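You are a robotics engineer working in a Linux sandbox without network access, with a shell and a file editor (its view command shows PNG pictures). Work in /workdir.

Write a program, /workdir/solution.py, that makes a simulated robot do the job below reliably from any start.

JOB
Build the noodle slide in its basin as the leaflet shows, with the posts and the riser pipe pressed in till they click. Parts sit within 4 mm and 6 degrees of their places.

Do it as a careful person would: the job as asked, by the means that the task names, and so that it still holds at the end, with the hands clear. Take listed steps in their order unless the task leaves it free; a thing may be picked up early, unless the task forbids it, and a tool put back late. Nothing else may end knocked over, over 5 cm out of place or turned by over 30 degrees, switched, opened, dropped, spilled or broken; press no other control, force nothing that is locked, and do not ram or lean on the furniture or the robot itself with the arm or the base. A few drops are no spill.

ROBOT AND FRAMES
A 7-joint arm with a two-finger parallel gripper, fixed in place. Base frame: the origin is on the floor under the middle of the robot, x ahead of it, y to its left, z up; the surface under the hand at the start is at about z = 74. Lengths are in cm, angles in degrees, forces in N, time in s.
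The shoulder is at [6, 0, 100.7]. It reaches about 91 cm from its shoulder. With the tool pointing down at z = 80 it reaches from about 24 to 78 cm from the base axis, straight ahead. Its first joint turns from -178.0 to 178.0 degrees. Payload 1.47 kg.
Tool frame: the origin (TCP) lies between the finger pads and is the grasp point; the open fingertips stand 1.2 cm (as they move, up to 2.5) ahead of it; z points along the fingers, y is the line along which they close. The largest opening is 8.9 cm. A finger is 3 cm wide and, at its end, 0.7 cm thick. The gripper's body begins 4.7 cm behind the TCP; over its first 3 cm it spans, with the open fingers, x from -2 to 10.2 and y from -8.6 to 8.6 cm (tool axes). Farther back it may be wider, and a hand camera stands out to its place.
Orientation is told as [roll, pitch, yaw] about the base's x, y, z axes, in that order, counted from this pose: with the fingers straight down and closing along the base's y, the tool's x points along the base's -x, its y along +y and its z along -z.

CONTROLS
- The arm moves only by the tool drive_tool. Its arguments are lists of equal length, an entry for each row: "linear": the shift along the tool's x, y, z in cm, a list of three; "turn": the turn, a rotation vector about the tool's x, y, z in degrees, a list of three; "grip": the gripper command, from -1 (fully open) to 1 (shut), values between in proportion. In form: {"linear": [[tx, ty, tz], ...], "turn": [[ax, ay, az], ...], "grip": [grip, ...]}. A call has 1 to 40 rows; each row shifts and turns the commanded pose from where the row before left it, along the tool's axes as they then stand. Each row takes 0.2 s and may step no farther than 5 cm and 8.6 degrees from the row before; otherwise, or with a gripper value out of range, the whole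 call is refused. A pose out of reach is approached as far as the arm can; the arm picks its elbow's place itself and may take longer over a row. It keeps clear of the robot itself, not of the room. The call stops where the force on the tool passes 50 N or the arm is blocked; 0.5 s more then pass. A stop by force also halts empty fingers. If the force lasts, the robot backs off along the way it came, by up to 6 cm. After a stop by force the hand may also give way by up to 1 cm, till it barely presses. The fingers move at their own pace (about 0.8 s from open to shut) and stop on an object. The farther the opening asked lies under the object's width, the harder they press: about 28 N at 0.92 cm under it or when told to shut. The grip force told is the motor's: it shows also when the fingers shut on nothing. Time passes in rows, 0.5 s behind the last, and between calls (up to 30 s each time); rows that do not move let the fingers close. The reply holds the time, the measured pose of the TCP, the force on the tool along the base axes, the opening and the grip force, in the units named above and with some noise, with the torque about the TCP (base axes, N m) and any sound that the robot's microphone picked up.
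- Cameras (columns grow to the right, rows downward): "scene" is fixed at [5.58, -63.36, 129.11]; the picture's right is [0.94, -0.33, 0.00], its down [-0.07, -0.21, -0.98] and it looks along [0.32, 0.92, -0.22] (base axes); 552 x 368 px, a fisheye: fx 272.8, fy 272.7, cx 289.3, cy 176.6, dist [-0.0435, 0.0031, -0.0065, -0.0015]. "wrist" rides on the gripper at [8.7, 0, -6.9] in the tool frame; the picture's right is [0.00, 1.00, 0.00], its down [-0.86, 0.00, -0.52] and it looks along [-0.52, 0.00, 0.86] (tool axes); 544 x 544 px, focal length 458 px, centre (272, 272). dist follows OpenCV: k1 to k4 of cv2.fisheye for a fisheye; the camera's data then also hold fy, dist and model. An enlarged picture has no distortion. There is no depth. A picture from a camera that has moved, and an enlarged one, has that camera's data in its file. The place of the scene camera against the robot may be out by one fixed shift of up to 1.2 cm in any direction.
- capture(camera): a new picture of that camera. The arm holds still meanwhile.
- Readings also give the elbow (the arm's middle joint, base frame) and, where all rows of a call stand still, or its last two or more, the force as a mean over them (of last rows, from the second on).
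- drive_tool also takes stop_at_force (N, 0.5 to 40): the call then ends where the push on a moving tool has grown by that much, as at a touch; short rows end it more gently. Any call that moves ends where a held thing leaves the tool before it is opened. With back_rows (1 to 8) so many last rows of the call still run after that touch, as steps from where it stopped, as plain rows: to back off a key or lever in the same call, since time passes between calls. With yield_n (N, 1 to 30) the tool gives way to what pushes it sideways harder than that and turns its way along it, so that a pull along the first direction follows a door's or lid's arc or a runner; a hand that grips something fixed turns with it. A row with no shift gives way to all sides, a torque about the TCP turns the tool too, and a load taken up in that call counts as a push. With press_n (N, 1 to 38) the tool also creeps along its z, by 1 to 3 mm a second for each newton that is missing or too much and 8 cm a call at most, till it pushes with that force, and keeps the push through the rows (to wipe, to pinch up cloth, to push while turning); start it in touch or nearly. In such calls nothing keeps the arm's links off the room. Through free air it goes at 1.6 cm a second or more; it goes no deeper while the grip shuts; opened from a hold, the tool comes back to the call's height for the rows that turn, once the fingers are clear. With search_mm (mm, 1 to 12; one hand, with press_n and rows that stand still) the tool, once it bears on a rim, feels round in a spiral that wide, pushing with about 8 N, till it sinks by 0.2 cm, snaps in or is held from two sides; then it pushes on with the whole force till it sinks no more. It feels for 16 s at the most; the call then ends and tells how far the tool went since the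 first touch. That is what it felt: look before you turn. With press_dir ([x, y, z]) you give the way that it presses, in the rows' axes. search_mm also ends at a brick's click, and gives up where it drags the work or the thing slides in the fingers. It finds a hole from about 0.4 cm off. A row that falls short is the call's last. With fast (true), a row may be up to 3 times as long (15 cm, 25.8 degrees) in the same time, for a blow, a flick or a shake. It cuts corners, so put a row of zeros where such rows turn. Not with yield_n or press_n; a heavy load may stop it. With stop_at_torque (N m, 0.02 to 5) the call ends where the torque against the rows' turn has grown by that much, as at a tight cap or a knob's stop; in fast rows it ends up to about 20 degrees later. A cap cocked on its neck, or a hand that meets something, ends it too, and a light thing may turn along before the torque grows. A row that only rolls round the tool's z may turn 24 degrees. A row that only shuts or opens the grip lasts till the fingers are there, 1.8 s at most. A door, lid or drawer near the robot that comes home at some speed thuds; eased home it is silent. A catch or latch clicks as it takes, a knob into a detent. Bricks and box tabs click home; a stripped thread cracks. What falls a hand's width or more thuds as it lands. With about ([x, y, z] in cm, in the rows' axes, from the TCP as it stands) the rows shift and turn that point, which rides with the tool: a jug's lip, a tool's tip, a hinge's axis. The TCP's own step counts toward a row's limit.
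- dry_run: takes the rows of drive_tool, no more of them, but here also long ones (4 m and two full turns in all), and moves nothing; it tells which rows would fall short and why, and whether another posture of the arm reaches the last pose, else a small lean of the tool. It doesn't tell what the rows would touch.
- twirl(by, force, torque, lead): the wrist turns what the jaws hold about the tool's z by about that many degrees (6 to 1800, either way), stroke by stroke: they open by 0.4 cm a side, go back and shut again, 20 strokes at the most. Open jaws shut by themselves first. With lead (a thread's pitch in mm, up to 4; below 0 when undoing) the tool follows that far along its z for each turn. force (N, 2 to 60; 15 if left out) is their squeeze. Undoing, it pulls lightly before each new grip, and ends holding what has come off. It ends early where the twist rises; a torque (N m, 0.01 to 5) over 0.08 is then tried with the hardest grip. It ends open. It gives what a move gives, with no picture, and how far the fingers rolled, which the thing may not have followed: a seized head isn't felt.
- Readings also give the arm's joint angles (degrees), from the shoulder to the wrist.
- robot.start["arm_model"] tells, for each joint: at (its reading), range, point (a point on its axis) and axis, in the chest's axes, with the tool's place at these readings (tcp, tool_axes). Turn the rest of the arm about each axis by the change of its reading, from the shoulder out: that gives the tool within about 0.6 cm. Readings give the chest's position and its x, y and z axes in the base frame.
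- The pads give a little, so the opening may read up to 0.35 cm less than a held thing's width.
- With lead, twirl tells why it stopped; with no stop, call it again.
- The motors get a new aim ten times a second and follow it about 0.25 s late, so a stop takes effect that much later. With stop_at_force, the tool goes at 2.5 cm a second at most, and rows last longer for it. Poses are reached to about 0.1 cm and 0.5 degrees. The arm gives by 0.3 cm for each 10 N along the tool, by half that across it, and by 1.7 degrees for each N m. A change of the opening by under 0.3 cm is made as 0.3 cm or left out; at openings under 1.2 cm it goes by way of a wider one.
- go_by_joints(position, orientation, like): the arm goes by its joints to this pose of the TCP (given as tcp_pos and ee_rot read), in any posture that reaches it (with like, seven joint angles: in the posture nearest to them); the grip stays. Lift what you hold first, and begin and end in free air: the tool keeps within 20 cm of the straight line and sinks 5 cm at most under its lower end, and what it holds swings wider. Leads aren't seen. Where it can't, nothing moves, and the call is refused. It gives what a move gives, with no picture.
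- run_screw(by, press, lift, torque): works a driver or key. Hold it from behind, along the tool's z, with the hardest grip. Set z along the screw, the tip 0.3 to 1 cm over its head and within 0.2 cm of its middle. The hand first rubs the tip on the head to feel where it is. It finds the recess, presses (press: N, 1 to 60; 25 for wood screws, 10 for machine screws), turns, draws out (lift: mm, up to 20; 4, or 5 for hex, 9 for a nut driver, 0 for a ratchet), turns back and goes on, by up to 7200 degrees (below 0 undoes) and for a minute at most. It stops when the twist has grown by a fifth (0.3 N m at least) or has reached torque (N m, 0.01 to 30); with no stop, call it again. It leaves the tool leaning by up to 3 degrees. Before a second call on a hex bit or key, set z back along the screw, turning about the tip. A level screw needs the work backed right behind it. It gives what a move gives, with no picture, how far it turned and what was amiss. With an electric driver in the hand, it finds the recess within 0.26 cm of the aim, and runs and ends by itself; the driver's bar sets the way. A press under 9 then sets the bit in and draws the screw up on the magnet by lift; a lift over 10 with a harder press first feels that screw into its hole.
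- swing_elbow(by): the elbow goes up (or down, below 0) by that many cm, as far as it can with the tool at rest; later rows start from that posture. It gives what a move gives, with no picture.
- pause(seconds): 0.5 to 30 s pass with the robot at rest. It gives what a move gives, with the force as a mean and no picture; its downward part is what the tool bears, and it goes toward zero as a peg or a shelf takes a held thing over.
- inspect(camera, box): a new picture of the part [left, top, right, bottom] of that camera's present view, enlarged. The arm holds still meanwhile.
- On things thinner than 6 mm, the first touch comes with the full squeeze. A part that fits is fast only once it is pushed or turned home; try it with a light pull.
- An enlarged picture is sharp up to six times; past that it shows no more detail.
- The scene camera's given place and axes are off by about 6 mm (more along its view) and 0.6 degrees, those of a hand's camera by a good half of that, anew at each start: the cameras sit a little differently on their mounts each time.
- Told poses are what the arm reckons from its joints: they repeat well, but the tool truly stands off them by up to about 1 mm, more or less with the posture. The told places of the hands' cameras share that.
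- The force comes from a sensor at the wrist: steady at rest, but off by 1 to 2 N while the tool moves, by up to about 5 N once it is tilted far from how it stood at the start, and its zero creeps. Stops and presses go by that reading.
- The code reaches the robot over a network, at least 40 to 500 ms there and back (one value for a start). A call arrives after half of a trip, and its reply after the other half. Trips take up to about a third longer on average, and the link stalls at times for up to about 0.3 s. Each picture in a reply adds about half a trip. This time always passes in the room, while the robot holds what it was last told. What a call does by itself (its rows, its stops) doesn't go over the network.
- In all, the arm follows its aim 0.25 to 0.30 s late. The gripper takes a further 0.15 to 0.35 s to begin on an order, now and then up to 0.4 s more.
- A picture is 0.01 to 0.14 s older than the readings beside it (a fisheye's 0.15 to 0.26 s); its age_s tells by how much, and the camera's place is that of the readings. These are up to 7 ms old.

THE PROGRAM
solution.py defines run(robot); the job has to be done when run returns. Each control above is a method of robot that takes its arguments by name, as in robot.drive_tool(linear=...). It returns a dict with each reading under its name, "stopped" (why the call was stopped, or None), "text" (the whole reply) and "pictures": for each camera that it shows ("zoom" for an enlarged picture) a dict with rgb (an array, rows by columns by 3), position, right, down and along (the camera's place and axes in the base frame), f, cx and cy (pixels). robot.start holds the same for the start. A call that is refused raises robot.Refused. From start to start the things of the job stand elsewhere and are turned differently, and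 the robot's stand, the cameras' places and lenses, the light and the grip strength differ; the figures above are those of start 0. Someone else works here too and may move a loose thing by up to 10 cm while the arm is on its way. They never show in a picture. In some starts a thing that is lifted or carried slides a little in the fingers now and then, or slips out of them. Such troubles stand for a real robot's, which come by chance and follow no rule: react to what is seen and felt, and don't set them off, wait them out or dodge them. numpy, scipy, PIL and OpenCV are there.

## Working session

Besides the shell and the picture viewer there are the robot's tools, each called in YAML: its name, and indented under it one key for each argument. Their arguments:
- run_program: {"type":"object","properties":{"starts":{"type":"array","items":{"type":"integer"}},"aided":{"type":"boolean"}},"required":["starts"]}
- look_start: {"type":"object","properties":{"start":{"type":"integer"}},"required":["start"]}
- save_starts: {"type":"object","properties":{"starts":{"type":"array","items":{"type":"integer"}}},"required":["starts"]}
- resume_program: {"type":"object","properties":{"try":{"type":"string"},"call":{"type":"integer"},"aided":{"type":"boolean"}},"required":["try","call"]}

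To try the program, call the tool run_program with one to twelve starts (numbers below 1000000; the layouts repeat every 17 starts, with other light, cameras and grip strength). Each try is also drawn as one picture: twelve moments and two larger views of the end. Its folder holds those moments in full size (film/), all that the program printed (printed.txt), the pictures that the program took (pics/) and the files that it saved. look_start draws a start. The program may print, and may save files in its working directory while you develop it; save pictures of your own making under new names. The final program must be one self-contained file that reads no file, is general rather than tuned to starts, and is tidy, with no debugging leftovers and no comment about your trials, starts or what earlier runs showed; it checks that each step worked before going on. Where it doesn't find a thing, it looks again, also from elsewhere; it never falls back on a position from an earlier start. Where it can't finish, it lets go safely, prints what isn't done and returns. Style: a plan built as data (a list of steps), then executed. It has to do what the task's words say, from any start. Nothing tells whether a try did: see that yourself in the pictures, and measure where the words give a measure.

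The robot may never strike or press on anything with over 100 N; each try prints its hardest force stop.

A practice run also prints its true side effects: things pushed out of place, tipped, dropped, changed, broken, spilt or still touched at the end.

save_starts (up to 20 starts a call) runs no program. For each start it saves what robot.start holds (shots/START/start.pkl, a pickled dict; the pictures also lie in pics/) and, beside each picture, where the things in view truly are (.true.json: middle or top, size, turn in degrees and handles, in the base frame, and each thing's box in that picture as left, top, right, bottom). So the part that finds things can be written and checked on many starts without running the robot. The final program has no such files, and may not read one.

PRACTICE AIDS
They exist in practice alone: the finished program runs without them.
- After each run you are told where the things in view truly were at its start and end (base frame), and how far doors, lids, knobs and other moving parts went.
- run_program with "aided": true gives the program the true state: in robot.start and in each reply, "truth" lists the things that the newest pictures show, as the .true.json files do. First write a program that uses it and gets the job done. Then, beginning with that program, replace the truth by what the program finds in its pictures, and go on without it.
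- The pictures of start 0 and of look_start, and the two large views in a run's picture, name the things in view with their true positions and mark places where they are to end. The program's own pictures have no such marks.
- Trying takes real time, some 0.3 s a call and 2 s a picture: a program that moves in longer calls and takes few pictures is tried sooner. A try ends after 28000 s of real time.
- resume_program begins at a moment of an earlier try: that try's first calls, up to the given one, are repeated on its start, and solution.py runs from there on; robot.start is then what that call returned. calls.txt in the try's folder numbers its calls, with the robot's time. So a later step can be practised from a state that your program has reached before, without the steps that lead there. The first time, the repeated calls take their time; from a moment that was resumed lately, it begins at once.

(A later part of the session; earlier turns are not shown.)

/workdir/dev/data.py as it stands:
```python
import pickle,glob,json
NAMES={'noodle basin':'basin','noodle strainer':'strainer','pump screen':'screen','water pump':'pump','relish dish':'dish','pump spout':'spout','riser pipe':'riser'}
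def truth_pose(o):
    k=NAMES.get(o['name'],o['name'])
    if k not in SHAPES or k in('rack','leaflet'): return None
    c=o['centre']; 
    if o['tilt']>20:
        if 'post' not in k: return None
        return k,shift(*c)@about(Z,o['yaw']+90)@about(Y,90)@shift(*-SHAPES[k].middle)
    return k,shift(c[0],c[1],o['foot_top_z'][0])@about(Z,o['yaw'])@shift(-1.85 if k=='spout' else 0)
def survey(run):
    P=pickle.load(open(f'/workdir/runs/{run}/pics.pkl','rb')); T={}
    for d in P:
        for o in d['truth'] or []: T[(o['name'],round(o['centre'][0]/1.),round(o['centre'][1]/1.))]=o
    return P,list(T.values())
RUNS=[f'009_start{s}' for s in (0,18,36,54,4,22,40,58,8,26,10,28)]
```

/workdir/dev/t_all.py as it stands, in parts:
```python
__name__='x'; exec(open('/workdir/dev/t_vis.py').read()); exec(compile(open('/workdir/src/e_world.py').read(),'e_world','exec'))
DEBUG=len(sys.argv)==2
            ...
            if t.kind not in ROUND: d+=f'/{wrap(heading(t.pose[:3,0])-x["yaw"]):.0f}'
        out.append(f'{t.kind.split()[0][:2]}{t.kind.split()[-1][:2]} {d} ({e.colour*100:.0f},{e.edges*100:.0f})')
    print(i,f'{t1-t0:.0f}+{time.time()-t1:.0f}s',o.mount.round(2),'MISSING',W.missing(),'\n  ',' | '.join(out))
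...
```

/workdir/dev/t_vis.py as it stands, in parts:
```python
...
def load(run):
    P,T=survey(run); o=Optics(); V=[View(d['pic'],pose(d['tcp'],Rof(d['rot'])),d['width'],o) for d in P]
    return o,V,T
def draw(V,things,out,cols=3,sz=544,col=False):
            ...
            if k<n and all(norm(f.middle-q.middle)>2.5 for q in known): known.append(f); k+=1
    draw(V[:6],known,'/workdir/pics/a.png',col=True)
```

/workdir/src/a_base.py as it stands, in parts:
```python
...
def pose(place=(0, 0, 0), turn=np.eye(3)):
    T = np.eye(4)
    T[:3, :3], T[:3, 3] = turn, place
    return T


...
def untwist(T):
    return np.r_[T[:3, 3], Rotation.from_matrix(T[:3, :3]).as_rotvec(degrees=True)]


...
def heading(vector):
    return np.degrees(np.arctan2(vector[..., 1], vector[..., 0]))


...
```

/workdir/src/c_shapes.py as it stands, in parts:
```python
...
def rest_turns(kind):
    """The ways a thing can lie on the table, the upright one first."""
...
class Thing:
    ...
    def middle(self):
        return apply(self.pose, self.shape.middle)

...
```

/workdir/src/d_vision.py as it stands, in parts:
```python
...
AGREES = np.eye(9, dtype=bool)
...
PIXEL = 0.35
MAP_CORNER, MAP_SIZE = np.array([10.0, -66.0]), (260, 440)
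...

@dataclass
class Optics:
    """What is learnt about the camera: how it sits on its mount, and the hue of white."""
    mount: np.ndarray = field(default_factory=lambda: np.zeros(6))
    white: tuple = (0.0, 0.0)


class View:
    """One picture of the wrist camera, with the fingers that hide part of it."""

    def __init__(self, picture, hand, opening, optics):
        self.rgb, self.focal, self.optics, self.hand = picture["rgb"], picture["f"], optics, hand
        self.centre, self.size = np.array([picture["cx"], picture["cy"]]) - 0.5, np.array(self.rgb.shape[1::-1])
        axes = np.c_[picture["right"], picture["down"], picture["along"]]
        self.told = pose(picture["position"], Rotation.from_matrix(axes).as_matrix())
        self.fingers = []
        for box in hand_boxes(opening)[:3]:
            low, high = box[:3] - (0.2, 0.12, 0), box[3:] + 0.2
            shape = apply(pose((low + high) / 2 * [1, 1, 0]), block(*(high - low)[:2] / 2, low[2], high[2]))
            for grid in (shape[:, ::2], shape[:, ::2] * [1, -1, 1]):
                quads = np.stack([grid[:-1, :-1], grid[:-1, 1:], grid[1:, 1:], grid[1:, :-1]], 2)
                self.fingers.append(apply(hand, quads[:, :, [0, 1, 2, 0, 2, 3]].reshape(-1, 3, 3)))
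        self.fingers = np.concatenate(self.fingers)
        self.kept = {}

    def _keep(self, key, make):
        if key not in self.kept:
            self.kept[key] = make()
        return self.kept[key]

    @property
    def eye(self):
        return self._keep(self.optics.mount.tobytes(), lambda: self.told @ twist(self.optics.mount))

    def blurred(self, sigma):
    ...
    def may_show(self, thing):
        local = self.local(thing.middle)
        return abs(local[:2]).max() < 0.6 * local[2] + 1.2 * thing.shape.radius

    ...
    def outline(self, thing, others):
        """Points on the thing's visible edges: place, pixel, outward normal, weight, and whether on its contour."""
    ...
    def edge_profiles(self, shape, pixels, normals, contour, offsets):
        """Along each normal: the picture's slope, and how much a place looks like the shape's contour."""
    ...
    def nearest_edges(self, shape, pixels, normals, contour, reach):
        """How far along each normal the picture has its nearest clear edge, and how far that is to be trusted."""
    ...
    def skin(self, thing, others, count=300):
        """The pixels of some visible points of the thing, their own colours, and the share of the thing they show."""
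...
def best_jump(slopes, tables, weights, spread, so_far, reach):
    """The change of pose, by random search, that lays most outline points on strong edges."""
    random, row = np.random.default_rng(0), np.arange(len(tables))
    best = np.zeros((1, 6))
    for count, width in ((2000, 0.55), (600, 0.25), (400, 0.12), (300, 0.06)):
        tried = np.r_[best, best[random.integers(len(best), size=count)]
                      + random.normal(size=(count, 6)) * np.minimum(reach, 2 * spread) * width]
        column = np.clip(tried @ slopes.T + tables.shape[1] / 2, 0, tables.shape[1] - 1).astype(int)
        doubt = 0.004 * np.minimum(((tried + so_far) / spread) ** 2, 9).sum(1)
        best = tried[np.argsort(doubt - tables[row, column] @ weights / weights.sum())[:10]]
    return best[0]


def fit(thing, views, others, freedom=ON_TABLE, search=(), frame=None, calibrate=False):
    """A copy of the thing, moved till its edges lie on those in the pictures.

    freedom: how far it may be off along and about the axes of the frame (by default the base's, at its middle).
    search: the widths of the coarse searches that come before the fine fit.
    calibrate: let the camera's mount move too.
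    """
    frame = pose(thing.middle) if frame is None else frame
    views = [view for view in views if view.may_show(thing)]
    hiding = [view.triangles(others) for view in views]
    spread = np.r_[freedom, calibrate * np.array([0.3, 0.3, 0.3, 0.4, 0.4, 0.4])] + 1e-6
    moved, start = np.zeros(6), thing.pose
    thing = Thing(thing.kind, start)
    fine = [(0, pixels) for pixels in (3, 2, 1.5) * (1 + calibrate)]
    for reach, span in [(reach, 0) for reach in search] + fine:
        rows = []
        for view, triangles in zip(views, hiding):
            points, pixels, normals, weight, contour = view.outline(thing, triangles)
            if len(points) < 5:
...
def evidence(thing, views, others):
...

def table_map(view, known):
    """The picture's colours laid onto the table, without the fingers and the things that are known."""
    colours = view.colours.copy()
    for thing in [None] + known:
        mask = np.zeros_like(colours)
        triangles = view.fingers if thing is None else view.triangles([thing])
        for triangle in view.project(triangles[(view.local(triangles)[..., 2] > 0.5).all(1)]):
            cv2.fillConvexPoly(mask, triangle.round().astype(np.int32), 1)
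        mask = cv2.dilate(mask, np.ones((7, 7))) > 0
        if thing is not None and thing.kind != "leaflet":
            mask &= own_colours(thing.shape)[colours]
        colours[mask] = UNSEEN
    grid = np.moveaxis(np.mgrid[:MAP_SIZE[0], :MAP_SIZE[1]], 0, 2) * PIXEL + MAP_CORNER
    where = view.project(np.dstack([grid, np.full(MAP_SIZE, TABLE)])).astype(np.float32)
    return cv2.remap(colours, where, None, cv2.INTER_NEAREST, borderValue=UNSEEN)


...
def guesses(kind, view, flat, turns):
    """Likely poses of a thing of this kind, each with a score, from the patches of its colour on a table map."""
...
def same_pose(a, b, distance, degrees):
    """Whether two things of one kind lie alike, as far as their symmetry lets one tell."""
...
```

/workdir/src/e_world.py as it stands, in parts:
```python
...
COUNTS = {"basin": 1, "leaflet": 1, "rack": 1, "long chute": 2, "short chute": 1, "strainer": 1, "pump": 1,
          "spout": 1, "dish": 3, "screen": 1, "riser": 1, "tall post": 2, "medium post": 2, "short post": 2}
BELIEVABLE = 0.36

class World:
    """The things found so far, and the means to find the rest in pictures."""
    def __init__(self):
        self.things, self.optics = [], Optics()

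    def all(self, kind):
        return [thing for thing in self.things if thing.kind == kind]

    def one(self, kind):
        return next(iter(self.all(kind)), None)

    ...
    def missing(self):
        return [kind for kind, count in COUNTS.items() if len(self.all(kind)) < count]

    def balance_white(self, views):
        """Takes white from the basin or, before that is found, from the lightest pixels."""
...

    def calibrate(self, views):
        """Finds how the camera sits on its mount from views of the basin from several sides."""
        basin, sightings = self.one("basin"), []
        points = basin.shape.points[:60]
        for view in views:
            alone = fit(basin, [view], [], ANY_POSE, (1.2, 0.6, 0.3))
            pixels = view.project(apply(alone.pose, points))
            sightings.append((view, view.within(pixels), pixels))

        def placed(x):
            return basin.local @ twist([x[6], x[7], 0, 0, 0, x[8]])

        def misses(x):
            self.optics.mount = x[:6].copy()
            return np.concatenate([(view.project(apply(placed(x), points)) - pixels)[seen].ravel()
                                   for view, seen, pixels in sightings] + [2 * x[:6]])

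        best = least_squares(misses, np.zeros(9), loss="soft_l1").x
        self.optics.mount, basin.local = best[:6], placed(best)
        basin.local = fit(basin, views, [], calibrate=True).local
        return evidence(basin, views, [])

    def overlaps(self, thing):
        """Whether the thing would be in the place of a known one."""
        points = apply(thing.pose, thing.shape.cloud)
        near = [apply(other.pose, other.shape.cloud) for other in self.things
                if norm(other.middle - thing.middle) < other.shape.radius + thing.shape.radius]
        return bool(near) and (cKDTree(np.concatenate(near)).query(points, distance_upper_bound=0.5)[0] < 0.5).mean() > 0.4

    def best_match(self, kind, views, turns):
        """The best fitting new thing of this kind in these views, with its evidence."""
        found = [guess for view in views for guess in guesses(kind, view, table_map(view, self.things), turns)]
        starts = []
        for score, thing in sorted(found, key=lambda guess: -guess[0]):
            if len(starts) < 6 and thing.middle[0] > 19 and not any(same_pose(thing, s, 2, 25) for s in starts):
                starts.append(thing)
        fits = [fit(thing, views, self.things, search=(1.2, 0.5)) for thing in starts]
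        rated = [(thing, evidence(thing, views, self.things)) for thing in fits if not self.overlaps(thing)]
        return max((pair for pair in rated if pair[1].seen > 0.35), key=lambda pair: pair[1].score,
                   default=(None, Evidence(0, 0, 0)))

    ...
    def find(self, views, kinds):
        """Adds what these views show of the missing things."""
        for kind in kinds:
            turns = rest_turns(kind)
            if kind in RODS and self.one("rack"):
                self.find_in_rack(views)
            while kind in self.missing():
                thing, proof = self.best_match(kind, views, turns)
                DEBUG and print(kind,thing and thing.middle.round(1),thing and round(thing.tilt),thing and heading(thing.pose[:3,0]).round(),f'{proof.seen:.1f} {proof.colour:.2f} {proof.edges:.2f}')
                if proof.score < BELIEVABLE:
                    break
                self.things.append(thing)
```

```bash
cd /workdir && cat > dev/t_cal.py <<'E'
__name__='x'; exec(open('/workdir/dev/t_vis.py').read()); exec(compile(open('/workdir/src/e_world.py').read(),'e_world','exec'))
DEBUG=0
for i in sys.argv[1:]:
    o,V,T=load(RUNS[int(i)]); W=World(); W.optics=o; W.balance_white(V[:6]); W.find(V[:6],['basin']); W.balance_white(V[6:]); b=W.one('basin')
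    for v in V[5:]:
        a=fit(b,[v],[],ANY_POSE,(1.2,.6,.3)); print(untwist(inv(b.pose)@a.pose).round(2),evidence(a,[v],[]))
    W.calibrate(V[5:]); print(o.mount.round(2),[round(evidence(b,[v],[]).edges,2) for v in V[5:]])
    draw(V[5:],[b],'/workdir/pics/a.png',2,800)
    for z in (-.4,0,.4):
        o.mount=o.mount*[1,1,0,1,1,1]+[0,0,z,0,0,0]; c=fit(b,V[5:],[],calibrate=True); print(z,o.mount.round(2),c.middle.round(2),evidence(c,V[5:],[]).edges)
E
python dev/t_cal.py 2 5 3
```

```text
[-0.2  -0.22 -0.48 -0.06 -0.06 -0.17] Evidence(seen=np.float64(1.0), colour=np.float64(0.9952371000009953), edges=np.float64(0.7787702286012386))
[ 0.6  -0.28 -0.59  0.14 -0.15 -0.19] Evidence(seen=np.float64(1.0), colour=np.float64(0.990337173914034), edges=np.float64(0.7884077261380781))
[-0.27 -0.53 -0.62 -0.16  0.17 -0.25] Evidence(seen=np.float64(0.9906103286384976), colour=np.float64(0.9857809953964359), edges=np.float64(0.7788069491944404))
[-0.04 -1.31 -0.53 -0.61 -0.33 -0.18] Evidence(seen=np.float64(0.9850746268656716), colour=np.float64(0.9747464852321034), edges=np.float64(0.8037414270352723))
[ 0.32  0.68 -0.34  0.04  0.08  0.31] [np.float64(0.77), np.float64(0.76), np.float64(0.78), np.float64(0.77)]
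-0.4 [ 0.32  0.68 -0.34  0.04  0.08  0.31] [46.95 16.61 76.08] 0.7711528050867705
0 [ 0.32  0.68 -0.34  0.04  0.08  0.31] [46.95 16.61 76.08] 0.7711601217676151
0.4 [ 0.45  0.29  0.27 -0.62 -0.17  1.  ] [46.98 16.61 76.08] 0.540907378588691
[ 0.21  0.26  0.91  0.21  0.22 -0.14] Evidence(seen=np.float64(1.0), colour=np.float64(0.9672121475419508), edges=np.float64(0.7881370038951337))
[ 0.71  0.52  0.92  0.2  -0.14 -0.16] Evidence(seen=np.float64(1.0), colour=np.float64(0.9852206896561577), edges=np.float64(0.8287435258598186))
[ 0.26  0.5   0.86  0.32  0.18 -0.19] Evidence(seen=np.float64(0.9497716894977168), colour=np.float64(0.985575885379236), edges=np.float64(0.8155216969162997))
[ 0.55 -0.11  0.89 -0.39  0.13 -0.2 ] Evidence(seen=np.float64(0.995049504950495), colour=np.float64(0.9601980399999798), edges=np.float64(0.8207080693267162))
[ 0.14 -0.37  0.88 -0.23  0.24  0.14] [np.float64(0.79), np.float64(0.82), np.float64(0.78), np.float64(0.82)]
-0.4 [ 0.19 -0.31 -0.22 -0.05  0.18  0.08] [51.05  4.89 76.07] 0.5310708127956817
0 [ 0.13 -0.35  0.09 -0.19  0.28  0.4 ] [51.    4.88 76.07] 0.5464631283362357
0.4 [ 0.14 -0.37  0.88 -0.23  0.24  0.14] [51.05  4.89 76.07] 0.8027947696175901
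[-0.35 -0.3  -0.79  0.28 -0.05  0.07] Evidence(seen=np.float64(1.0), colour=np.float64(0.9817341780831736), edges=np.float64(0.7655722722583024))
[-0.59 -0.43 -0.77  0.05 -0.18  0.05] Evidence(seen=np.float64(1.0), colour=np.float64(0.9900487611950199), edges=np.float64(0.7846964495944213))
[-0.19 -0.64 -0.76  0.37 -0.05  0.1 ] Evidence(seen=np.float64(0.9859154929577465), colour=np.float64(0.976189486055426), edges=np.float64(0.7759564164532898))
[-0.35 -0.12 -0.78 -0.09  0.23  0.06] Evidence(seen=np.float64(0.995049504950495), colour=np.float64(0.9751233981346943), edges=np.float64(0.8076408603743571))
[-0.26 -0.09 -0.79 -0.32  0.21 -0.24] [np.float64(0.76), np.float64(0.78), np.float64(0.72), np.float64(0.81)]
-0.4 [-0.26 -0.09 -0.79 -0.33  0.21 -0.24] [47.82 11.47 76.08] 0.7658651879218733
0 [-0.16 -0.24 -0.11 -0.58  0.06  0.06] [47.84 11.47 76.08] 0.5367486187439717
0.4 [-0.04 -0.18 -0.01 -0.51 -0.08 -0.13] [47.83 11.51 76.08] 0.533303253787115
```

View /workdir/pics/a.png

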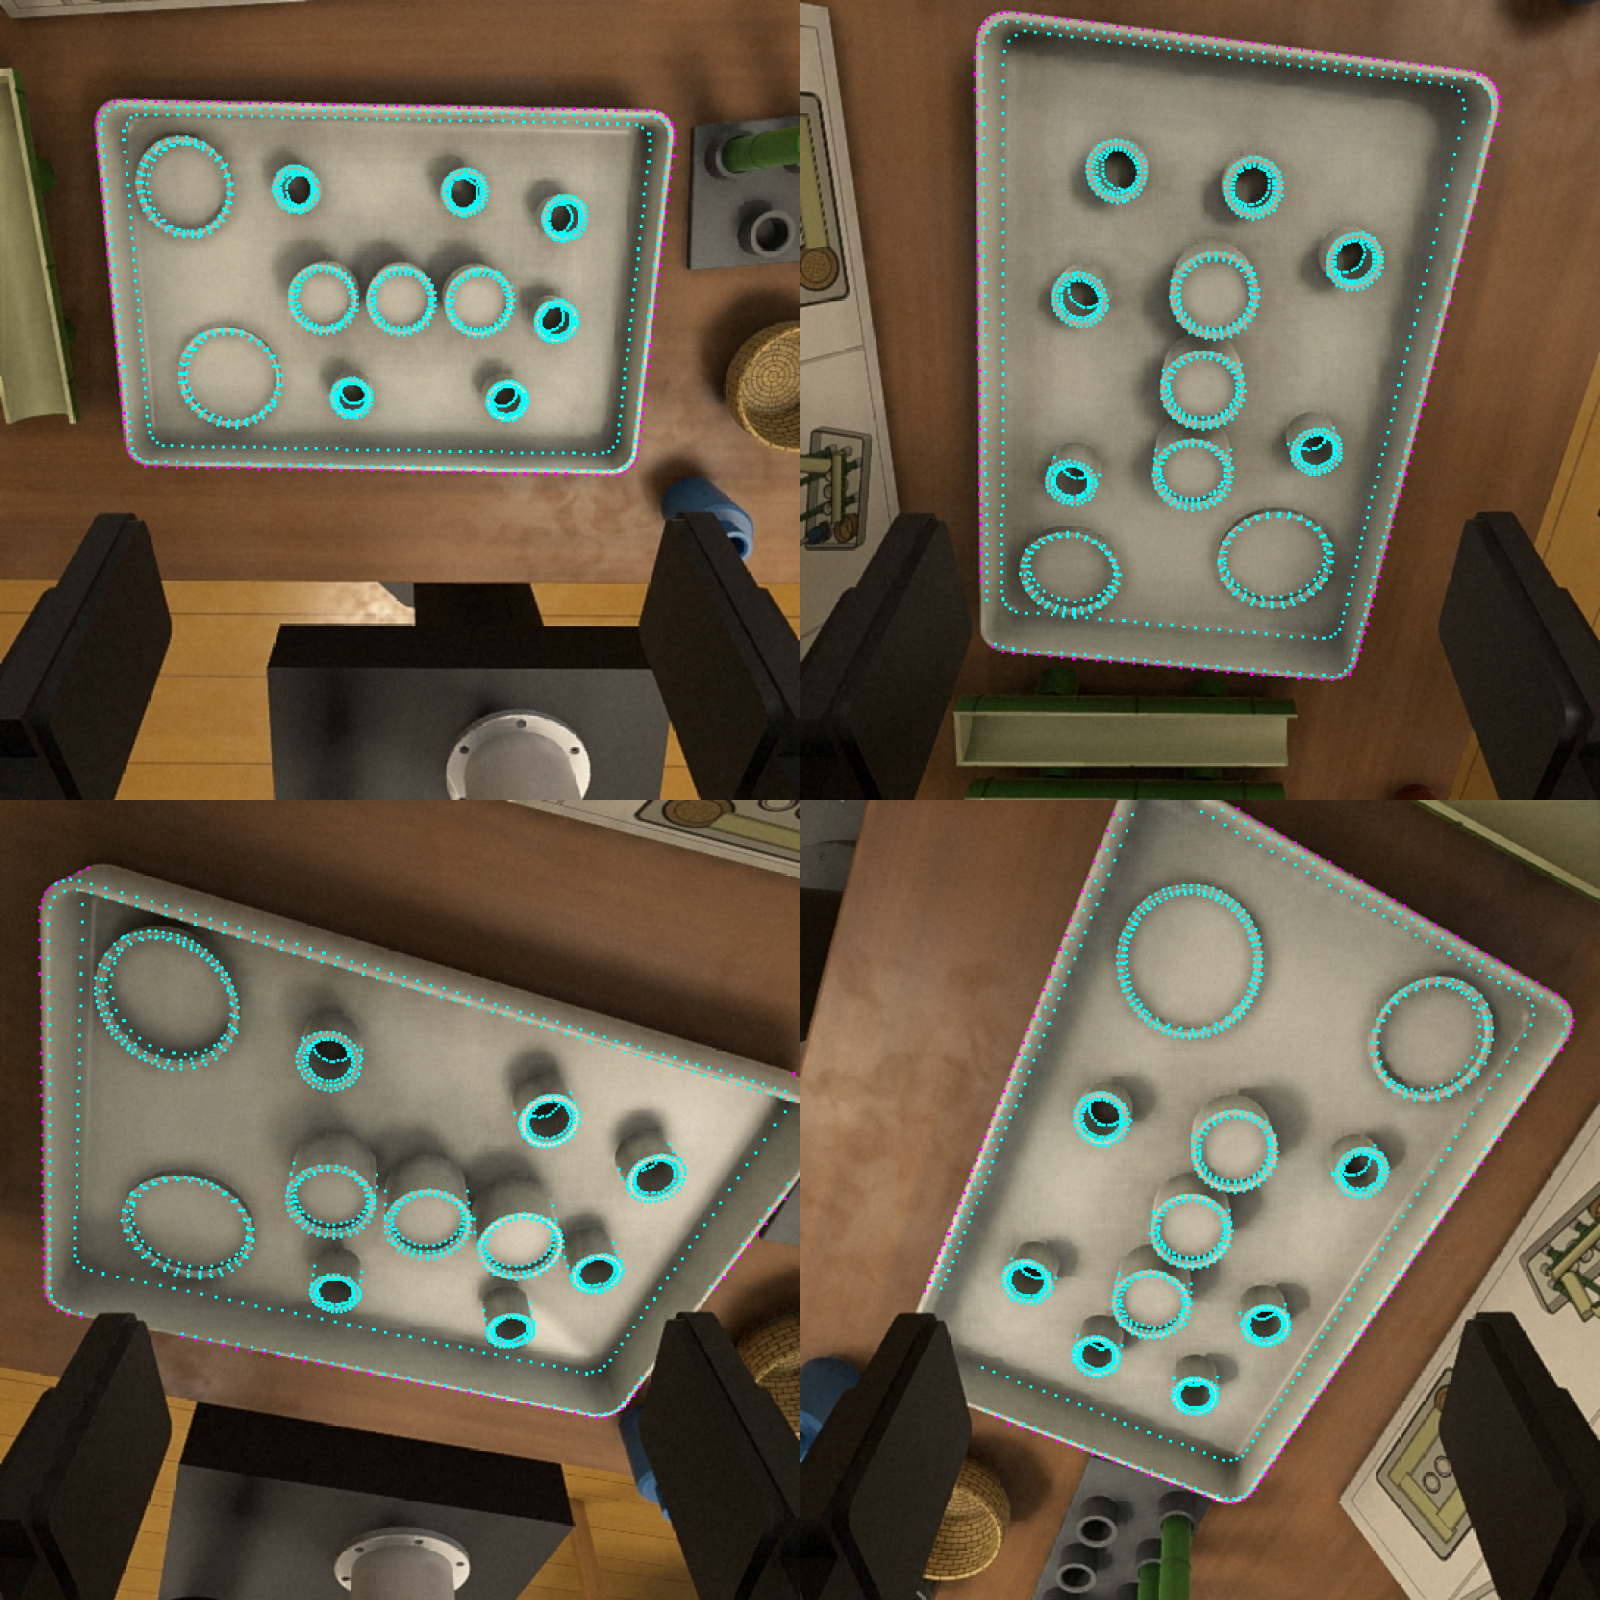

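```bash
cd /workdir && sed -i 's/np.array(\[0.3, 0.3, 0.3, 0.4, 0.4, 0.4\])/np.array([0.3, 0.3, 0.5, 0.4, 0.4, 0.4])/' src/d_vision.py && cat > dev/t_miss.py <<'E'
__name__='x'; exec(open('/workdir/dev/t_vis.py').read()); exec(compile(open('/workdir/src/e_world.py').read(),'e_world','exec'))
DEBUG=0
for a in sys.argv[1:]:
    i,kinds=a.split(':'); o,V,T=load(RUNS[int(i)]); W=World(); W.optics=o; W.balance_white(V[:6]); W.find(V[:6],['basin']); W.balance_white(V[6:]); W.calibrate(V[5:])
    for kind in kinds.split(','):
        order=list(COUNTS); W.find(V,[k for k in order[:order.index(kind)] if k in FIXTURES])
        print(i,kind,[(t['centre'],t['yaw']) for t in T if NAMES.get(t['name'],t['name'])==kind.replace('rack','tall post')])
        G=sorted([g+(vi,) for vi,v in enumerate(V) for g in guesses(kind,v,table_map(v,W.things),rest_turns(kind))],key=lambda g:-g[0]); C=[]
        for s,g,vi in G:
            if len(C)<9 and g.middle[0]>19 and not any(same_pose(g,c,2,25) for c in C):
                C.append(g); f=fit(g,V,W.things,search=(1.2,.5)); e=evidence(f,V,W.things)
                print(f'  v{vi} g {s:.2f} {g.middle.round(1)} {heading(g.pose[:3,0]):.0f} t{g.tilt:.0f} -> {f.middle.round(1)} {heading(f.pose[:3,0]):.0f} seen {e.seen:.1f} c {e.colour:.2f} e {e.edges:.2f}',W.overlaps(f))
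    draw(V[:6],W.things,'/workdir/pics/a.png',col=True)
E
python dev/t_miss.py 3:leaflet,rack "11:rack,screen,long chute" 2:rack,screen
```

```text
3 leaflet []
  v2 g 0.58 [76.1 15.7 87.4] 0 t0 -> [76.3 15.5 87.4] 3 seen 1.3 c 0.78 e 0.43 False
3 rack [([57.4, -16.5, 82.3], -85.0), ([57.8, -21.5, 82.3], -85.0)]
  v1 g 0.59 [76.9 -1.3 75.4] 0 t0 -> [77.3 -1.2 75.3] 3 seen 2.3 c 0.82 e 0.38 False
  v1 g 0.59 [76.9 -1.3 75.4] 180 t0 -> [77.3 -1.2 75.4] -177 seen 2.1 c 0.89 e 0.36 False
  v0 g 0.51 [ 54.5 -19.4  75.4] 100 t0 -> [ 55.1 -19.2  75.4] 94 seen 3.1 c 0.73 e 0.38 False
  v0 g 0.51 [ 54.5 -19.4  75.4] -80 t0 -> [ 55.1 -19.3  75.3] -86 seen 3.0 c 0.68 e 0.51 False
  v3 g 0.49 [75.3 31.3 75.4] 10 t0 -> [75.4 31.2 75.3] 3 seen 1.7 c 0.93 e 0.32 False
  v3 g 0.49 [75.3 31.3 75.4] -170 t0 -> [75.4 31.3 75.3] -177 seen 1.7 c 0.92 e 0.33 False
  v2 g 0.43 [92.4 35.3 75.4] -90 t0 -> [92.3 36.1 75.3] -87 seen 1.1 c 0.70 e 0.30 False
  v2 g 0.42 [92.4 35.3 75.4] 90 t0 -> [92.  37.  75.3] 83 seen 1.2 c 0.64 e 0.30 False
  v2 g 0.42 [ 89.3 -11.1  75.4] 170 t0 -> [88.6 -9.6 75.4] 172 seen 1.9 c 0.48 e 0.25 False
11 rack [([52.7, -8.9, 82.3], -79.0)]
  v1 g 0.38 [ 50.8 -12.1  75.4] -80 t0 -> [ 50.7 -11.8  75.4] -79 seen 3.1 c 0.55 e 0.55 False
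  v1 g 0.38 [ 50.8 -12.1  75.4] 100 t0 -> [ 50.6 -11.8  75.3] 101 seen 3.1 c 0.56 e 0.40 False
11 screen [([28.7, -26.0, 75.8], 158.0)]
  v4 g 0.67 [21.7 37.7 76.8] -120 t90 -> [21.9 39.3 76.8] -68 seen 1.0 c 0.91 e 0.31 False
  v4 g 0.66 [21.7 37.4 76.8] 70 t90 -> [21.3 37.9 76.8] 46 seen 1.0 c 0.94 e 0.32 False
  v4 g 0.66 [21.7 38.  76.8] 40 t90 -> [22.  39.  76.8] -99 seen 1.0 c 0.95 e 0.34 False
  v5 g 0.65 [22.8 13.3 76.8] 0 t90 -> [22.8 13.5 76.8] 164 seen 2.0 c 0.77 e 0.28 False
  v5 g 0.65 [22.8 13.6 76.8] -90 t90 -> [22.8 13.9 76.8] 55 seen 2.0 c 0.85 e 0.26 False
  v5 g 0.65 [22.8 14.  76.8] 90 t90 -> [22.8 13.9 76.8] -29 seen 2.0 c 0.84 e 0.26 False
  v5 g 0.63 [22.8 13.3 76.8] 180 t90 -> [22.8 13.5 76.8] 164 seen 2.0 c 0.78 e 0.28 False
  v7 g 0.63 [19.4 12.3 75.8] 0 t0 -> [21.7 12.9 75.8] -1 seen 2.0 c 0.77 e 0.22 False
  v5 g 0.62 [ 48.9 -11.1  76.8] -160 t90 -> [ 47.6 -11.6  76.8] -118 seen 3.0 c 0.74 e 0.39 False
11 long chute [([50.7, 44.5, 76.7], 180.0), ([52.4, 53.1, 76.7], -180.0)]
  v3 g 0.77 [52.4 53.1 76.7] 180 t0 -> [52.4 52.8 76.7] -180 seen 2.6 c 0.89 e 0.58 False
  v3 g 0.76 [50.8 44.5 76.7] 180 t0 -> [50.7 44.6 76.7] -180 seen 3.1 c 0.88 e 0.69 False
  v3 g 0.72 [51.1 44.5 76.7] 0 t0 -> [50.6 44.6 76.7] -1 seen 3.2 c 0.84 e 0.56 False
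  v3 g 0.72 [52.7 53.1 76.7] 0 t0 -> [52.5 53.4 76.7] 1 seen 2.5 c 0.86 e 0.48 False
  v4 g 0.45 [60.9 60.9 76.7] 10 t0 -> [61.1 60.7 76.7] 8 seen 1.7 c 0.77 e 0.59 False
  v4 g 0.41 [60.9 60.9 76.7] -170 t0 -> [61.  60.7 76.7] -174 seen 1.6 c 0.75 e 0.74 False
  v6 g 0.25 [49.8 47.  76.3] -170 t70 -> [50.3 47.1 76.3] -173 seen 3.1 c 0.43 e 0.39 False
  v6 g 0.22 [51.1 47.  76.3] 0 t70 -> [50.9 46.  76.3] -5 seen 3.1 c 0.35 e 0.40 False
  v8 g 0.22 [57.3 45.9 76.3] 0 t70 -> [56.9 46.  76.3] -5 seen 2.8 c 0.34 e 0.34 False
2 rack [([58.8, -10.7, 82.3], -90.0)]
  v3 g 0.53 [ 55.9 -13.5  75.4] 90 t0 -> [ 56.  -13.3  75.4] 90 seen 3.5 c 0.68 e 0.37 False
  v3 g 0.53 [ 55.9 -13.5  75.4] -90 t0 -> [ 56.1 -13.2  75.3] -91 seen 3.4 c 0.64 e 0.54 False
2 screen [([32.0, -13.7, 75.8], 32.0)]
  v7 g 0.86 [19.1 18.7 75.8] 0 t0 -> [18.1 17.7 75.8] 2 seen 2.0 c 0.84 e 0.14 False
  v7 g 0.84 [20.6 19.2 76.8] 80 t90 -> [19.3 19.9 76.8] -91 seen 2.2 c 0.63 e 0.33 False
  v7 g 0.81 [20.3 19.2 76.8] -100 t90 -> [18.7 19.9 76.8] -31 seen 2.2 c 0.65 e 0.27 False
  v7 g 0.75 [20.3 19.2 76.8] 110 t90 -> [18.7 19.9 76.8] 88 seen 2.1 c 0.67 e 0.28 False
  v7 g 0.74 [20.3 18.9 76.8] -60 t90 -> [18.5 18.9 76.8] 77 seen 2.0 c 0.76 e 0.12 False
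  v7 g 0.69 [21.6 18.6 76.8] 0 t90 -> [22.5 19.2 76.8] -148 seen 3.1 c 0.36 e 0.24 False
  v7 g 0.67 [21.6 18.6 76.8] 180 t90 -> [22.5 19.2 76.8] -148 seen 2.9 c 0.36 e 0.24 False
  v7 g 0.67 [20.3 18.6 76.8] 150 t90 -> [18.5 17.6 76.8] 138 seen 2.0 c 0.78 e 0.18 False
  v0 g 0.67 [21.5 37.4 76.8] 50 t90 -> [21.9 38.6 76.8] 13 seen 1.2 c 0.75 e 0.28 False
```

View /workdir/pics/a.png

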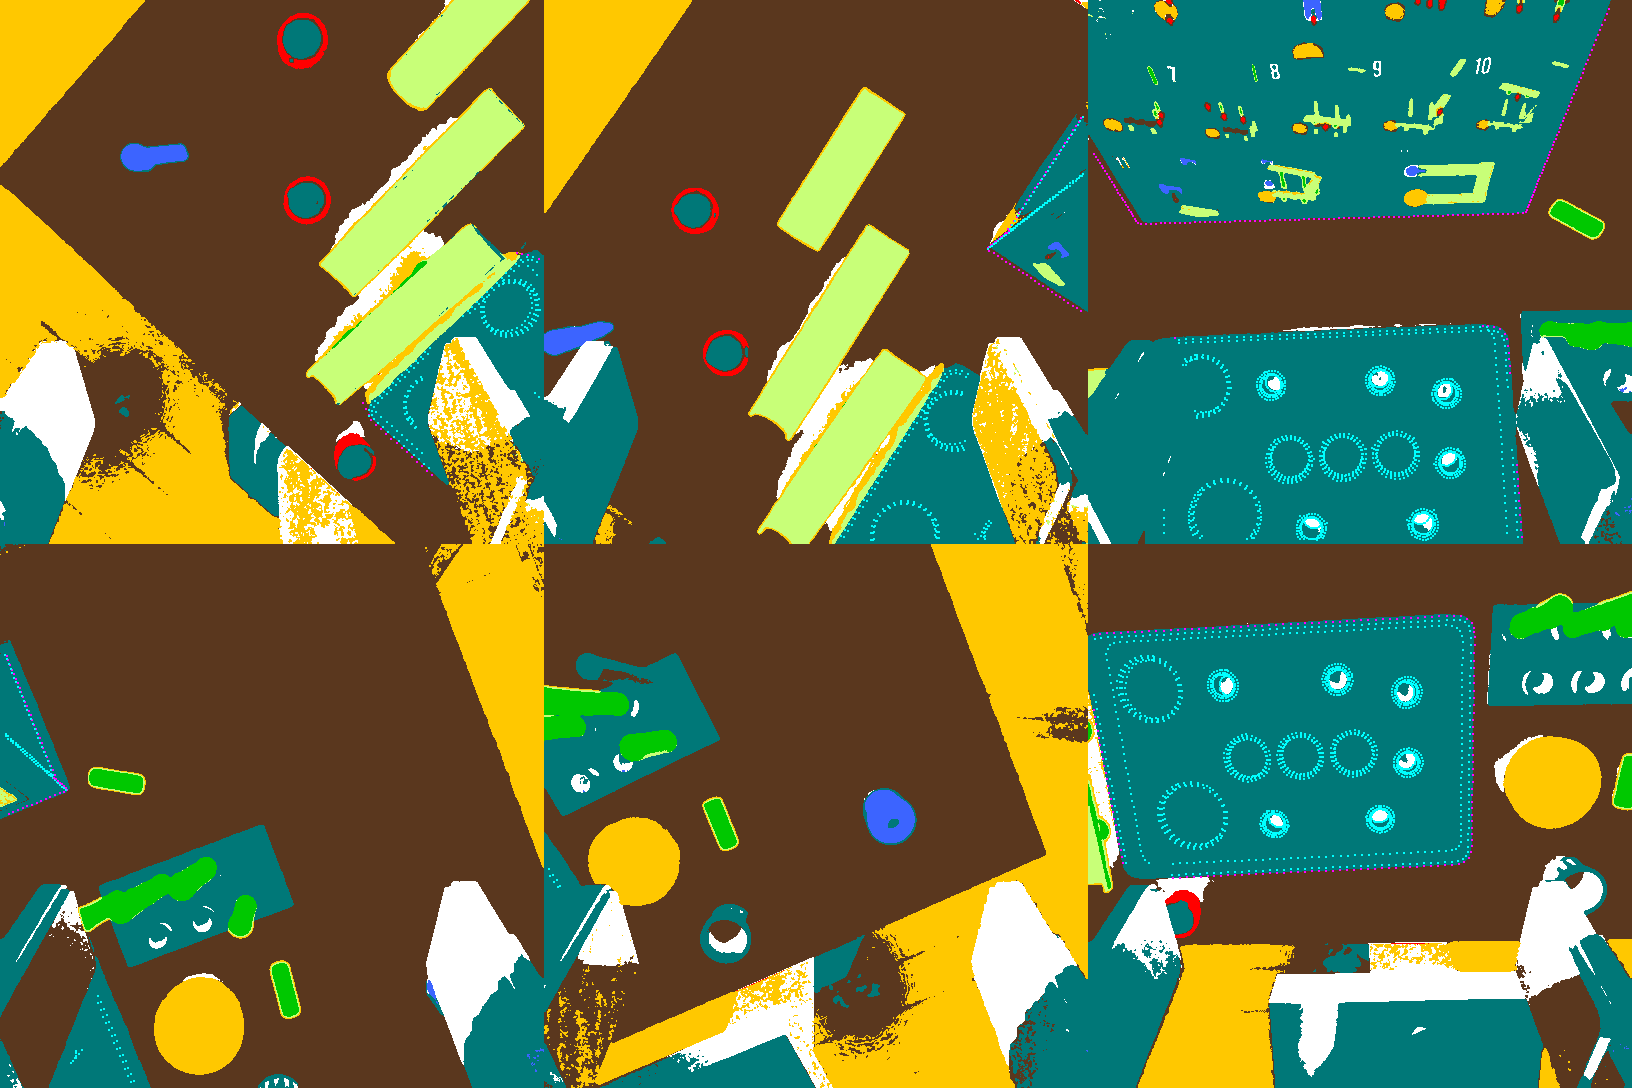

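```bash
cd /workdir && python - <<'E'
s=open('src/d_vision.py').read()
s=s.replace('''    for count, width in ((2000, 0.55), (600, 0.25), (400, 0.12), (300, 0.06)):
        tried = np.r_[best, best[random.integers(len(best), size=count)]
                      + random.normal(size=(count, 6)) * np.minimum(reach, 2 * spread) * width]
''','''    for count, width, share in ((1500, 0.55, 1), (400, 0.2, 1), (500, 0.55, 0.3), (300, 0.1, 1), (300, 0.4, 0.3),
                                (200, 0.05, 1)):
        steps = random.normal(size=(count, 6)) * (random.random((count, 6)) < share) * np.minimum(reach, 2 * spread)
        tried = np.unique(np.r_[best, best[random.integers(len(best), size=count)] + width * steps].round(3), axis=0)
''')
a=s.index("@dataclass\nclass Evidence"); b=s.index("def table_map")
s=s[:a]+'''@dataclass
class Evidence:
    """How much of a thing the best view shows, and the shares of its colours, edges and contour that are borne out."""
    seen: float = 0.0
    colour: float = 0.0
    edges: float = 0.0
    contour: float = 0.0

    @property
    def score(self):
        return self.colour * (2 * self.edges + self.contour) / 3


def evidence(thing, views, others):
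    rows = []
    for view in (view for view in views if view.may_show(thing)):
        triangles = view.triangles(others)
        spots, colours, share = view.skin(thing, triangles)
        _, pixels, normals, weight, contour = view.outline(thing, triangles)
        if share < 0.1 or len(pixels) < 5:
            continue
        seen = view.colours[spots[:, 1], spots[:, 0]]
        right = AGREES[colours, seen] + 0.5 * (seen == DARK) * (colours != DARK) + (seen == GREEN) * (thing.kind == "rack")
        offset, trust = view.nearest_edges(thing.shape, pixels, normals, contour, 3)
        border = view.edge_profiles(thing.shape, pixels, normals, contour, np.arange(-2, 2.1))[1].max(1)
        rows.append((share, right.mean(), np.average(trust * np.exp(-(offset / 1.3) ** 2), weights=weight),
                     border @ weight / max(contour @ weight, 1)))
    if not rows:
        return Evidence()
    shares, *measures = np.transpose(rows)
    return Evidence(shares.max(), *np.average(measures, 1, shares ** 2))


'''+s[b:]
open('src/d_vision.py','w').write(s)
s=open('src/e_world.py').read()
s=s.replace('''        self.things, self.optics = [], Optics()
''','''        self.things, self.optics = [], Optics()
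        self.table = np.array([MAP_CORNER, MAP_CORNER + PIXEL * np.array(MAP_SIZE)])
''')
s=s.replace('''    def calibrate(self''','''    def measure_table(self, views):
        """Finds the table's near, right and left edges, where its wood ends."""
        wood = np.any([table_map(view, []) == WOOD for view in views], 0)
        wood = cv2.morphologyEx(wood.astype(np.uint8), cv2.MORPH_OPEN, np.ones((5, 5))) > 0
        near = np.median(wood[:, wood.sum(0) > 40].argmax(0))
        across = wood[int(near) + 10:int(near) + 100]
        right, left = np.median(across.argmax(1)), MAP_SIZE[1] - np.median(across[:, ::-1].argmax(1))
        self.table = MAP_CORNER + PIXEL * np.array([(near, right), (MAP_SIZE[0], left)])

    def over_table(self, point, margin=0.0):
        return (point[:2] > self.table[0] + margin).all() and (point[:2] < self.table[1] - margin).all()

    def calibrate(self''')
s=s.replace('''            if len(starts) < 6 and thing.middle[0] > 19 and not any(same_pose(thing, s, 2, 25) for s in starts):
                starts.append(thing)
        fits = [fit(thing, views, self.things, search=(1.2, 0.5)) for thing in starts]
''','''            rivals = [start for start in starts if norm(start.middle - thing.middle) < 2]
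            if (len(starts) < 7 and len(rivals) < 3 and self.over_table(thing.middle)
                    and not any(same_pose(thing, rival, 2, 25) for rival in rivals)):
                starts.append(thing)
        widths = (4, 2, 0.7) if kind == "leaflet" else (1.2, 0.5)
        fits = [fit(thing, views, self.things, search=widths) for thing in starts]
''')
s=s.replace("pair[1].seen > 0.35), key=lambda pair: pair[1].score,\n                   default=(None, Evidence(0, 0, 0)))","pair[1].seen > 0.35),\n                   key=lambda pair: pair[1].score * min(1, 0.5 + 0.6 * pair[1].seen), default=(None, Evidence()))")
s=s.replace('''            while kind in self.missing():
                thing, proof = self.best_match(kind, views, turns)
''','''            while kind in self.missing():
                thing, proof = self.best_match(kind, views, turns if kind in RODS else turns[:1])
                if proof.score < CONVINCING and kind not in RODS + FIXTURES:
                    thing, proof = max((thing, proof), self.best_match(kind, views, turns[1:]), key=lambda pair: pair[1].score)
''').replace("BELIEVABLE = 0.36","BELIEVABLE, CONVINCING = 0.38, 0.52").replace("{proof.edges:.2f}'","{proof.edges:.2f} {proof.contour:.2f}'")
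open('src/e_world.py','w').write(s)
s=open('dev/t_all.py').read()
s=s.replace("W.calibrate(V[5:]);","W.calibrate(V[5:]); W.measure_table(V[:6]);").replace("{e.edges*100:.0f})","{e.edges*100:.0f},{e.contour*100:.0f})").replace("o.mount.round(2)","W.table.round().tolist()")
open('dev/t_all.py','w').write(s)
E
export OMP_NUM_THREADS=1; (python dev/t_all.py 0 1 2 3 4 5 > /tmp/o1 &  python dev/t_all.py 6 7 8 9 10 11 > /tmp/o2; wait); cat /tmp/o1 /tmp/o2
```

```text
0 5+10s [[24.0, -58.0], [101.0, 70.0]] MISSING [] 
   baba 0.09/-0 (98,79,100) | lele  (89,90,100) | rara  (95,68,95) | loch 0.17/-0 (97,90,74) | loch 0.32/-0 (98,52,59) | shch 0.06/0 (96,70,96) | stst 0.07 (99,71,98) | pupu 0.10 (98,77,96) | spsp 0.15/-1 (97,67,98) | didi 0.19 (88,76,95) | didi 0.09 (86,69,90) | didi 0.03 (83,69,87) | scsc 0.12 (100,88,63) | riri  (96,88,71) | tapo 5.07 (100,79,99) | tapo 0.13 (100,69,100) | mepo 0.15 (100,74,100) | mepo 0.15 (97,71,98) | shpo 0.20 (90,82,100) | shpo 0.10 (93,76,100)
1 5+10s [[19.0, -59.0], [101.0, 70.0]] MISSING [] 
   baba 0.02/-0 (98,78,98) | lele  (88,89,92) | rara  (97,71,94) | loch 0.14/0 (99,70,85) | loch 0.12/-0 (97,68,78) | shch 0.17/0 (93,78,67) | stst 0.02 (98,75,93) | pupu 0.10 (89,83,85) | spsp 0.09/-1 (95,71,100) | didi 0.16 (85,70,93) | didi 0.11 (89,73,65) | didi 0.10 (84,66,89) | scsc 0.07 (97,82,56) | riri  (95,85,49) | tapo 5.10 (93,74,91) | tapo 0.11 (88,74,92) | mepo 0.06 (92,77,100) | mepo 0.06 (89,76,97) | shpo 0.14 (88,76,99) | shpo 0.06 (89,71,99)
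2 4+11s [[24.0, -50.0], [101.0, 80.0]] MISSING [] 
   baba 0.24/0 (98,75,96) | lele  (84,81,84) | rara  (93,62,98) | loch 0.04/1 (97,77,65) | loch 0.13/1 (96,63,65) | shch 0.51/-0 (100,53,54) | stst 0.22 (99,69,99) | pupu 0.11 (94,87,99) | spsp 0.26/-0 (96,62,100) | didi 0.21 (87,71,99) | didi 0.17 (82,77,100) | didi 0.31 (86,55,73) | scsc 0.30 (93,90,83) | riri  (82,74,25) | tapo 5.05 (100,68,87) | tapo 0.11 (100,66,84) | mepo 0.06 (99,74,90) | mepo 0.22 (93,72,100) | shpo 0.18 (85,75,99) | shpo 0.14 (88,57,99)
3 4+11s [[25.0, -55.0], [101.0, 75.0]] MISSING [] 
   baba 0.18/0 (98,74,97) | lele  (81,41,77) | rara  (95,57,96) | loch 0.34/1 (98,81,65) | loch 0.11/1 (92,62,80) | shch 0.30/0 (100,72,65) | stst 0.16 (100,68,93) | pupu 0.15 (93,73,98) | spsp 0.25/-1 (97,61,100) | didi 0.34 (80,74,94) | didi 0.33 (76,71,98) | didi 0.42 (82,72,71) | scsc 0.12 (98,72,70) | riri 0.13 (100,65,32) | tapo 0.08 (92,66,96) | tapo 0.10 (95,61,92) | mepo 0.11 (93,67,100) | mepo 0.20 (95,57,93) | shpo 0.18 (94,84,100) | shpo 0.08 (93,72,98)
4 5+12s [[24.0, -40.0], [101.0, 87.0]] MISSING ['leaflet'] 
   baba 0.18/0 (98,74,100) | rara  (95,69,96) | loch 0.14/-0 (97,75,68) | loch 0.69/-0 (98,60,59) | shch 0.28/-0 (100,84,85) | stst 0.14 (99,74,98) | pupu 0.16 (97,76,99) | spsp 0.17/-1 (96,72,99) | didi 0.20 (90,68,96) | didi 0.17 (87,70,76) | didi 0.19 (75,70,95) | scsc 0.12 (96,89,79) | riri  (95,79,27) | tapo 0.20 (100,74,84) | tapo 0.19 (100,78,88) | mepo 0.17 (94,76,100) | mepo 0.19 (99,76,85) | shpo 0.20 (92,79,100) | shpo 0.16 (85,72,99)
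5 6+10s [[24.0, -58.0], [101.0, 70.0]] MISSING [] 
   baba 0.10/-0 (99,78,99) | lele  (84,86,94) | rara  (97,69,97) | loch 0.19/-1 (99,74,76) | loch 0.26/-1 (93,61,85) | shch 0.11/-0 (99,76,72) | stst 0.14 (99,76,100) | pupu 0.06 (95,80,100) | spsp 0.17/1 (97,70,100) | didi 0.13 (84,79,84) | didi 0.10 (76,74,99) | didi 0.15 (83,71,74) | scsc 0.14 (99,83,70) | riri  (88,79,55) | tapo 0.10 (96,71,100) | tapo 5.01 (93,74,98) | mepo 0.05 (97,74,98) | mepo 0.07 (94,73,100) | shpo 0.13 (91,90,100) | shpo 0.12 (91,82,100)
6 4+10s [[25.0, -50.0], [101.0, 80.0]] MISSING [] 
   baba 0.15/0 (98,78,96) | lele  (85,83,94) | rara  (96,66,95) | loch 0.19/0 (99,86,80) | loch 0.13/0 (96,76,80) | shch 0.21/-0 (100,77,78) | stst 0.18 (98,80,96) | pupu 0.16 (95,85,84) | spsp 0.13/-0 (96,71,96) | didi 0.21 (90,69,84) | didi 0.12 (81,71,93) | didi 0.25 (81,61,75) | scsc 0.17 (90,74,57) | riri  (100,82,46) | tapo 0.18 (90,77,100) | tapo 5.19 (94,71,99) | mepo 0.15 (100,72,100) | mepo 0.09 (94,70,100) | shpo 0.13 (92,76,100) | shpo 0.14 (91,71,100)
7 5+11s [[19.0, -45.0], [101.0, 85.0]] MISSING [] 
   baba 0.11/0 (98,71,98) | lele  (86,77,87) | rara  (94,67,96) | loch 0.08/-0 (96,61,71) | loch 0.36/0 (98,53,59) | shch 0.32/0 (98,53,65) | stst 0.08 (99,69,100) | pupu 0.13 (97,64,99) | spsp 0.12/1 (99,64,100) | didi 0.07 (82,76,87) | didi 0.14 (77,71,99) | didi 0.03 (89,62,82) | scsc 0.10 (85,88,77) | riri 0.10 (100,75,29) | tapo 0.11 (97,69,88) | tapo 0.09 (100,66,93) | mepo 0.09 (97,74,100) | mepo 0.07 (99,73,81) | shpo 0.10 (94,84,100) | shpo 0.02 (93,75,100)
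8 4+12s [[24.0, -50.0], [101.0, 80.0]] MISSING [] 
   baba 0.03/0 (98,75,99) | lele  (85,64,94) | rara  (96,62,96) | loch 0.15/0 (99,59,65) | loch 0.25/-180 (97,58,55) | shch 0.13/-0 (99,74,83) | stst 0.17 (98,66,98) | pupu 0.16 (94,59,99) | spsp 0.10/0 (86,55,90) | didi 0.06 (88,61,95) | didi 0.00 (82,67,96) | didi 0.22 (83,65,90) | scsc 0.12 (100,72,71) | riri  (100,65,22) | tapo 4.96 (100,69,97) | tapo 0.07 (100,65,83) | mepo 0.02 (93,69,100) | mepo 0.02 (94,52,98) | shpo 0.11 (88,77,100) | shpo 0.11 (93,70,100)
9 4+12s [[24.0, -50.0], [101.0, 80.0]] MISSING [] 
   baba 0.05/0 (98,67,100) | lele  (87,52,81) | rara  (96,59,97) | loch 0.59/0 (99,73,62) | loch 0.14/0 (95,58,68) | shch 0.21/179 (99,47,57) | stst 0.09 (99,70,98) | pupu 0.04 (95,79,99) | spsp 0.09/-0 (98,60,100) | didi 0.23 (82,64,90) | didi 0.11 (77,62,98) | didi 0.07 (85,54,80) | scsc 0.09 (90,74,68) | riri  (91,65,27) | tapo 0.06 (98,64,100) | tapo 0.01 (100,57,86) | mepo 0.03 (91,67,100) | mepo 0.13 (95,55,95) | shpo 0.07 (94,74,100) | shpo 0.07 (93,67,99)
10 5+10s [[24.0, -55.0], [101.0, 75.0]] MISSING [] 
   baba 0.07/0 (99,72,100) | lele  (86,78,96) | rara  (97,62,94) | loch 0.12/1 (93,67,78) | loch 0.23/0 (97,69,75) | shch 0.11/1 (99,71,70) | stst 0.13 (99,72,92) | pupu 0.23 (98,64,81) | spsp 0.06/1 (97,67,99) | didi 0.18 (87,67,97) | didi 0.11 (82,62,100) | didi 0.29 (81,63,87) | scsc 0.21 (97,76,71) | riri  (100,59,42) | tapo 0.03 (98,64,94) | tapo 0.07 (90,63,100) | mepo 0.19 (95,65,99) | mepo 0.07 (89,70,97) | shpo 0.07 (90,63,99) | shpo 0.36 (84,55,92)
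11 5+14s [[24.0, -45.0], [101.0, 85.0]] MISSING ['screen', 'short post'] 
   baba 0.01/-0 (98,74,100) | lele  (80,54,94) | rara  (94,65,87) | loch 0.06/0 (96,71,64) | loch 0.32/0 (97,60,60) | shch 0.14/0 (100,83,68) | stst 0.01 (100,79,100) | pupu 0.09 (93,82,96) | spsp 0.07/1 (95,72,99) | didi 0.01 (86,71,92) | didi 0.07 (82,74,89) | didi 0.01 (91,65,74) | riri  (95,81,28) | tapo 5.00 (99,72,84) | tapo 0.07 (98,66,73) | mepo 0.04 (96,78,100) | mepo 0.06 (100,72,88) | shpo 0.07 (89,76,100)
```

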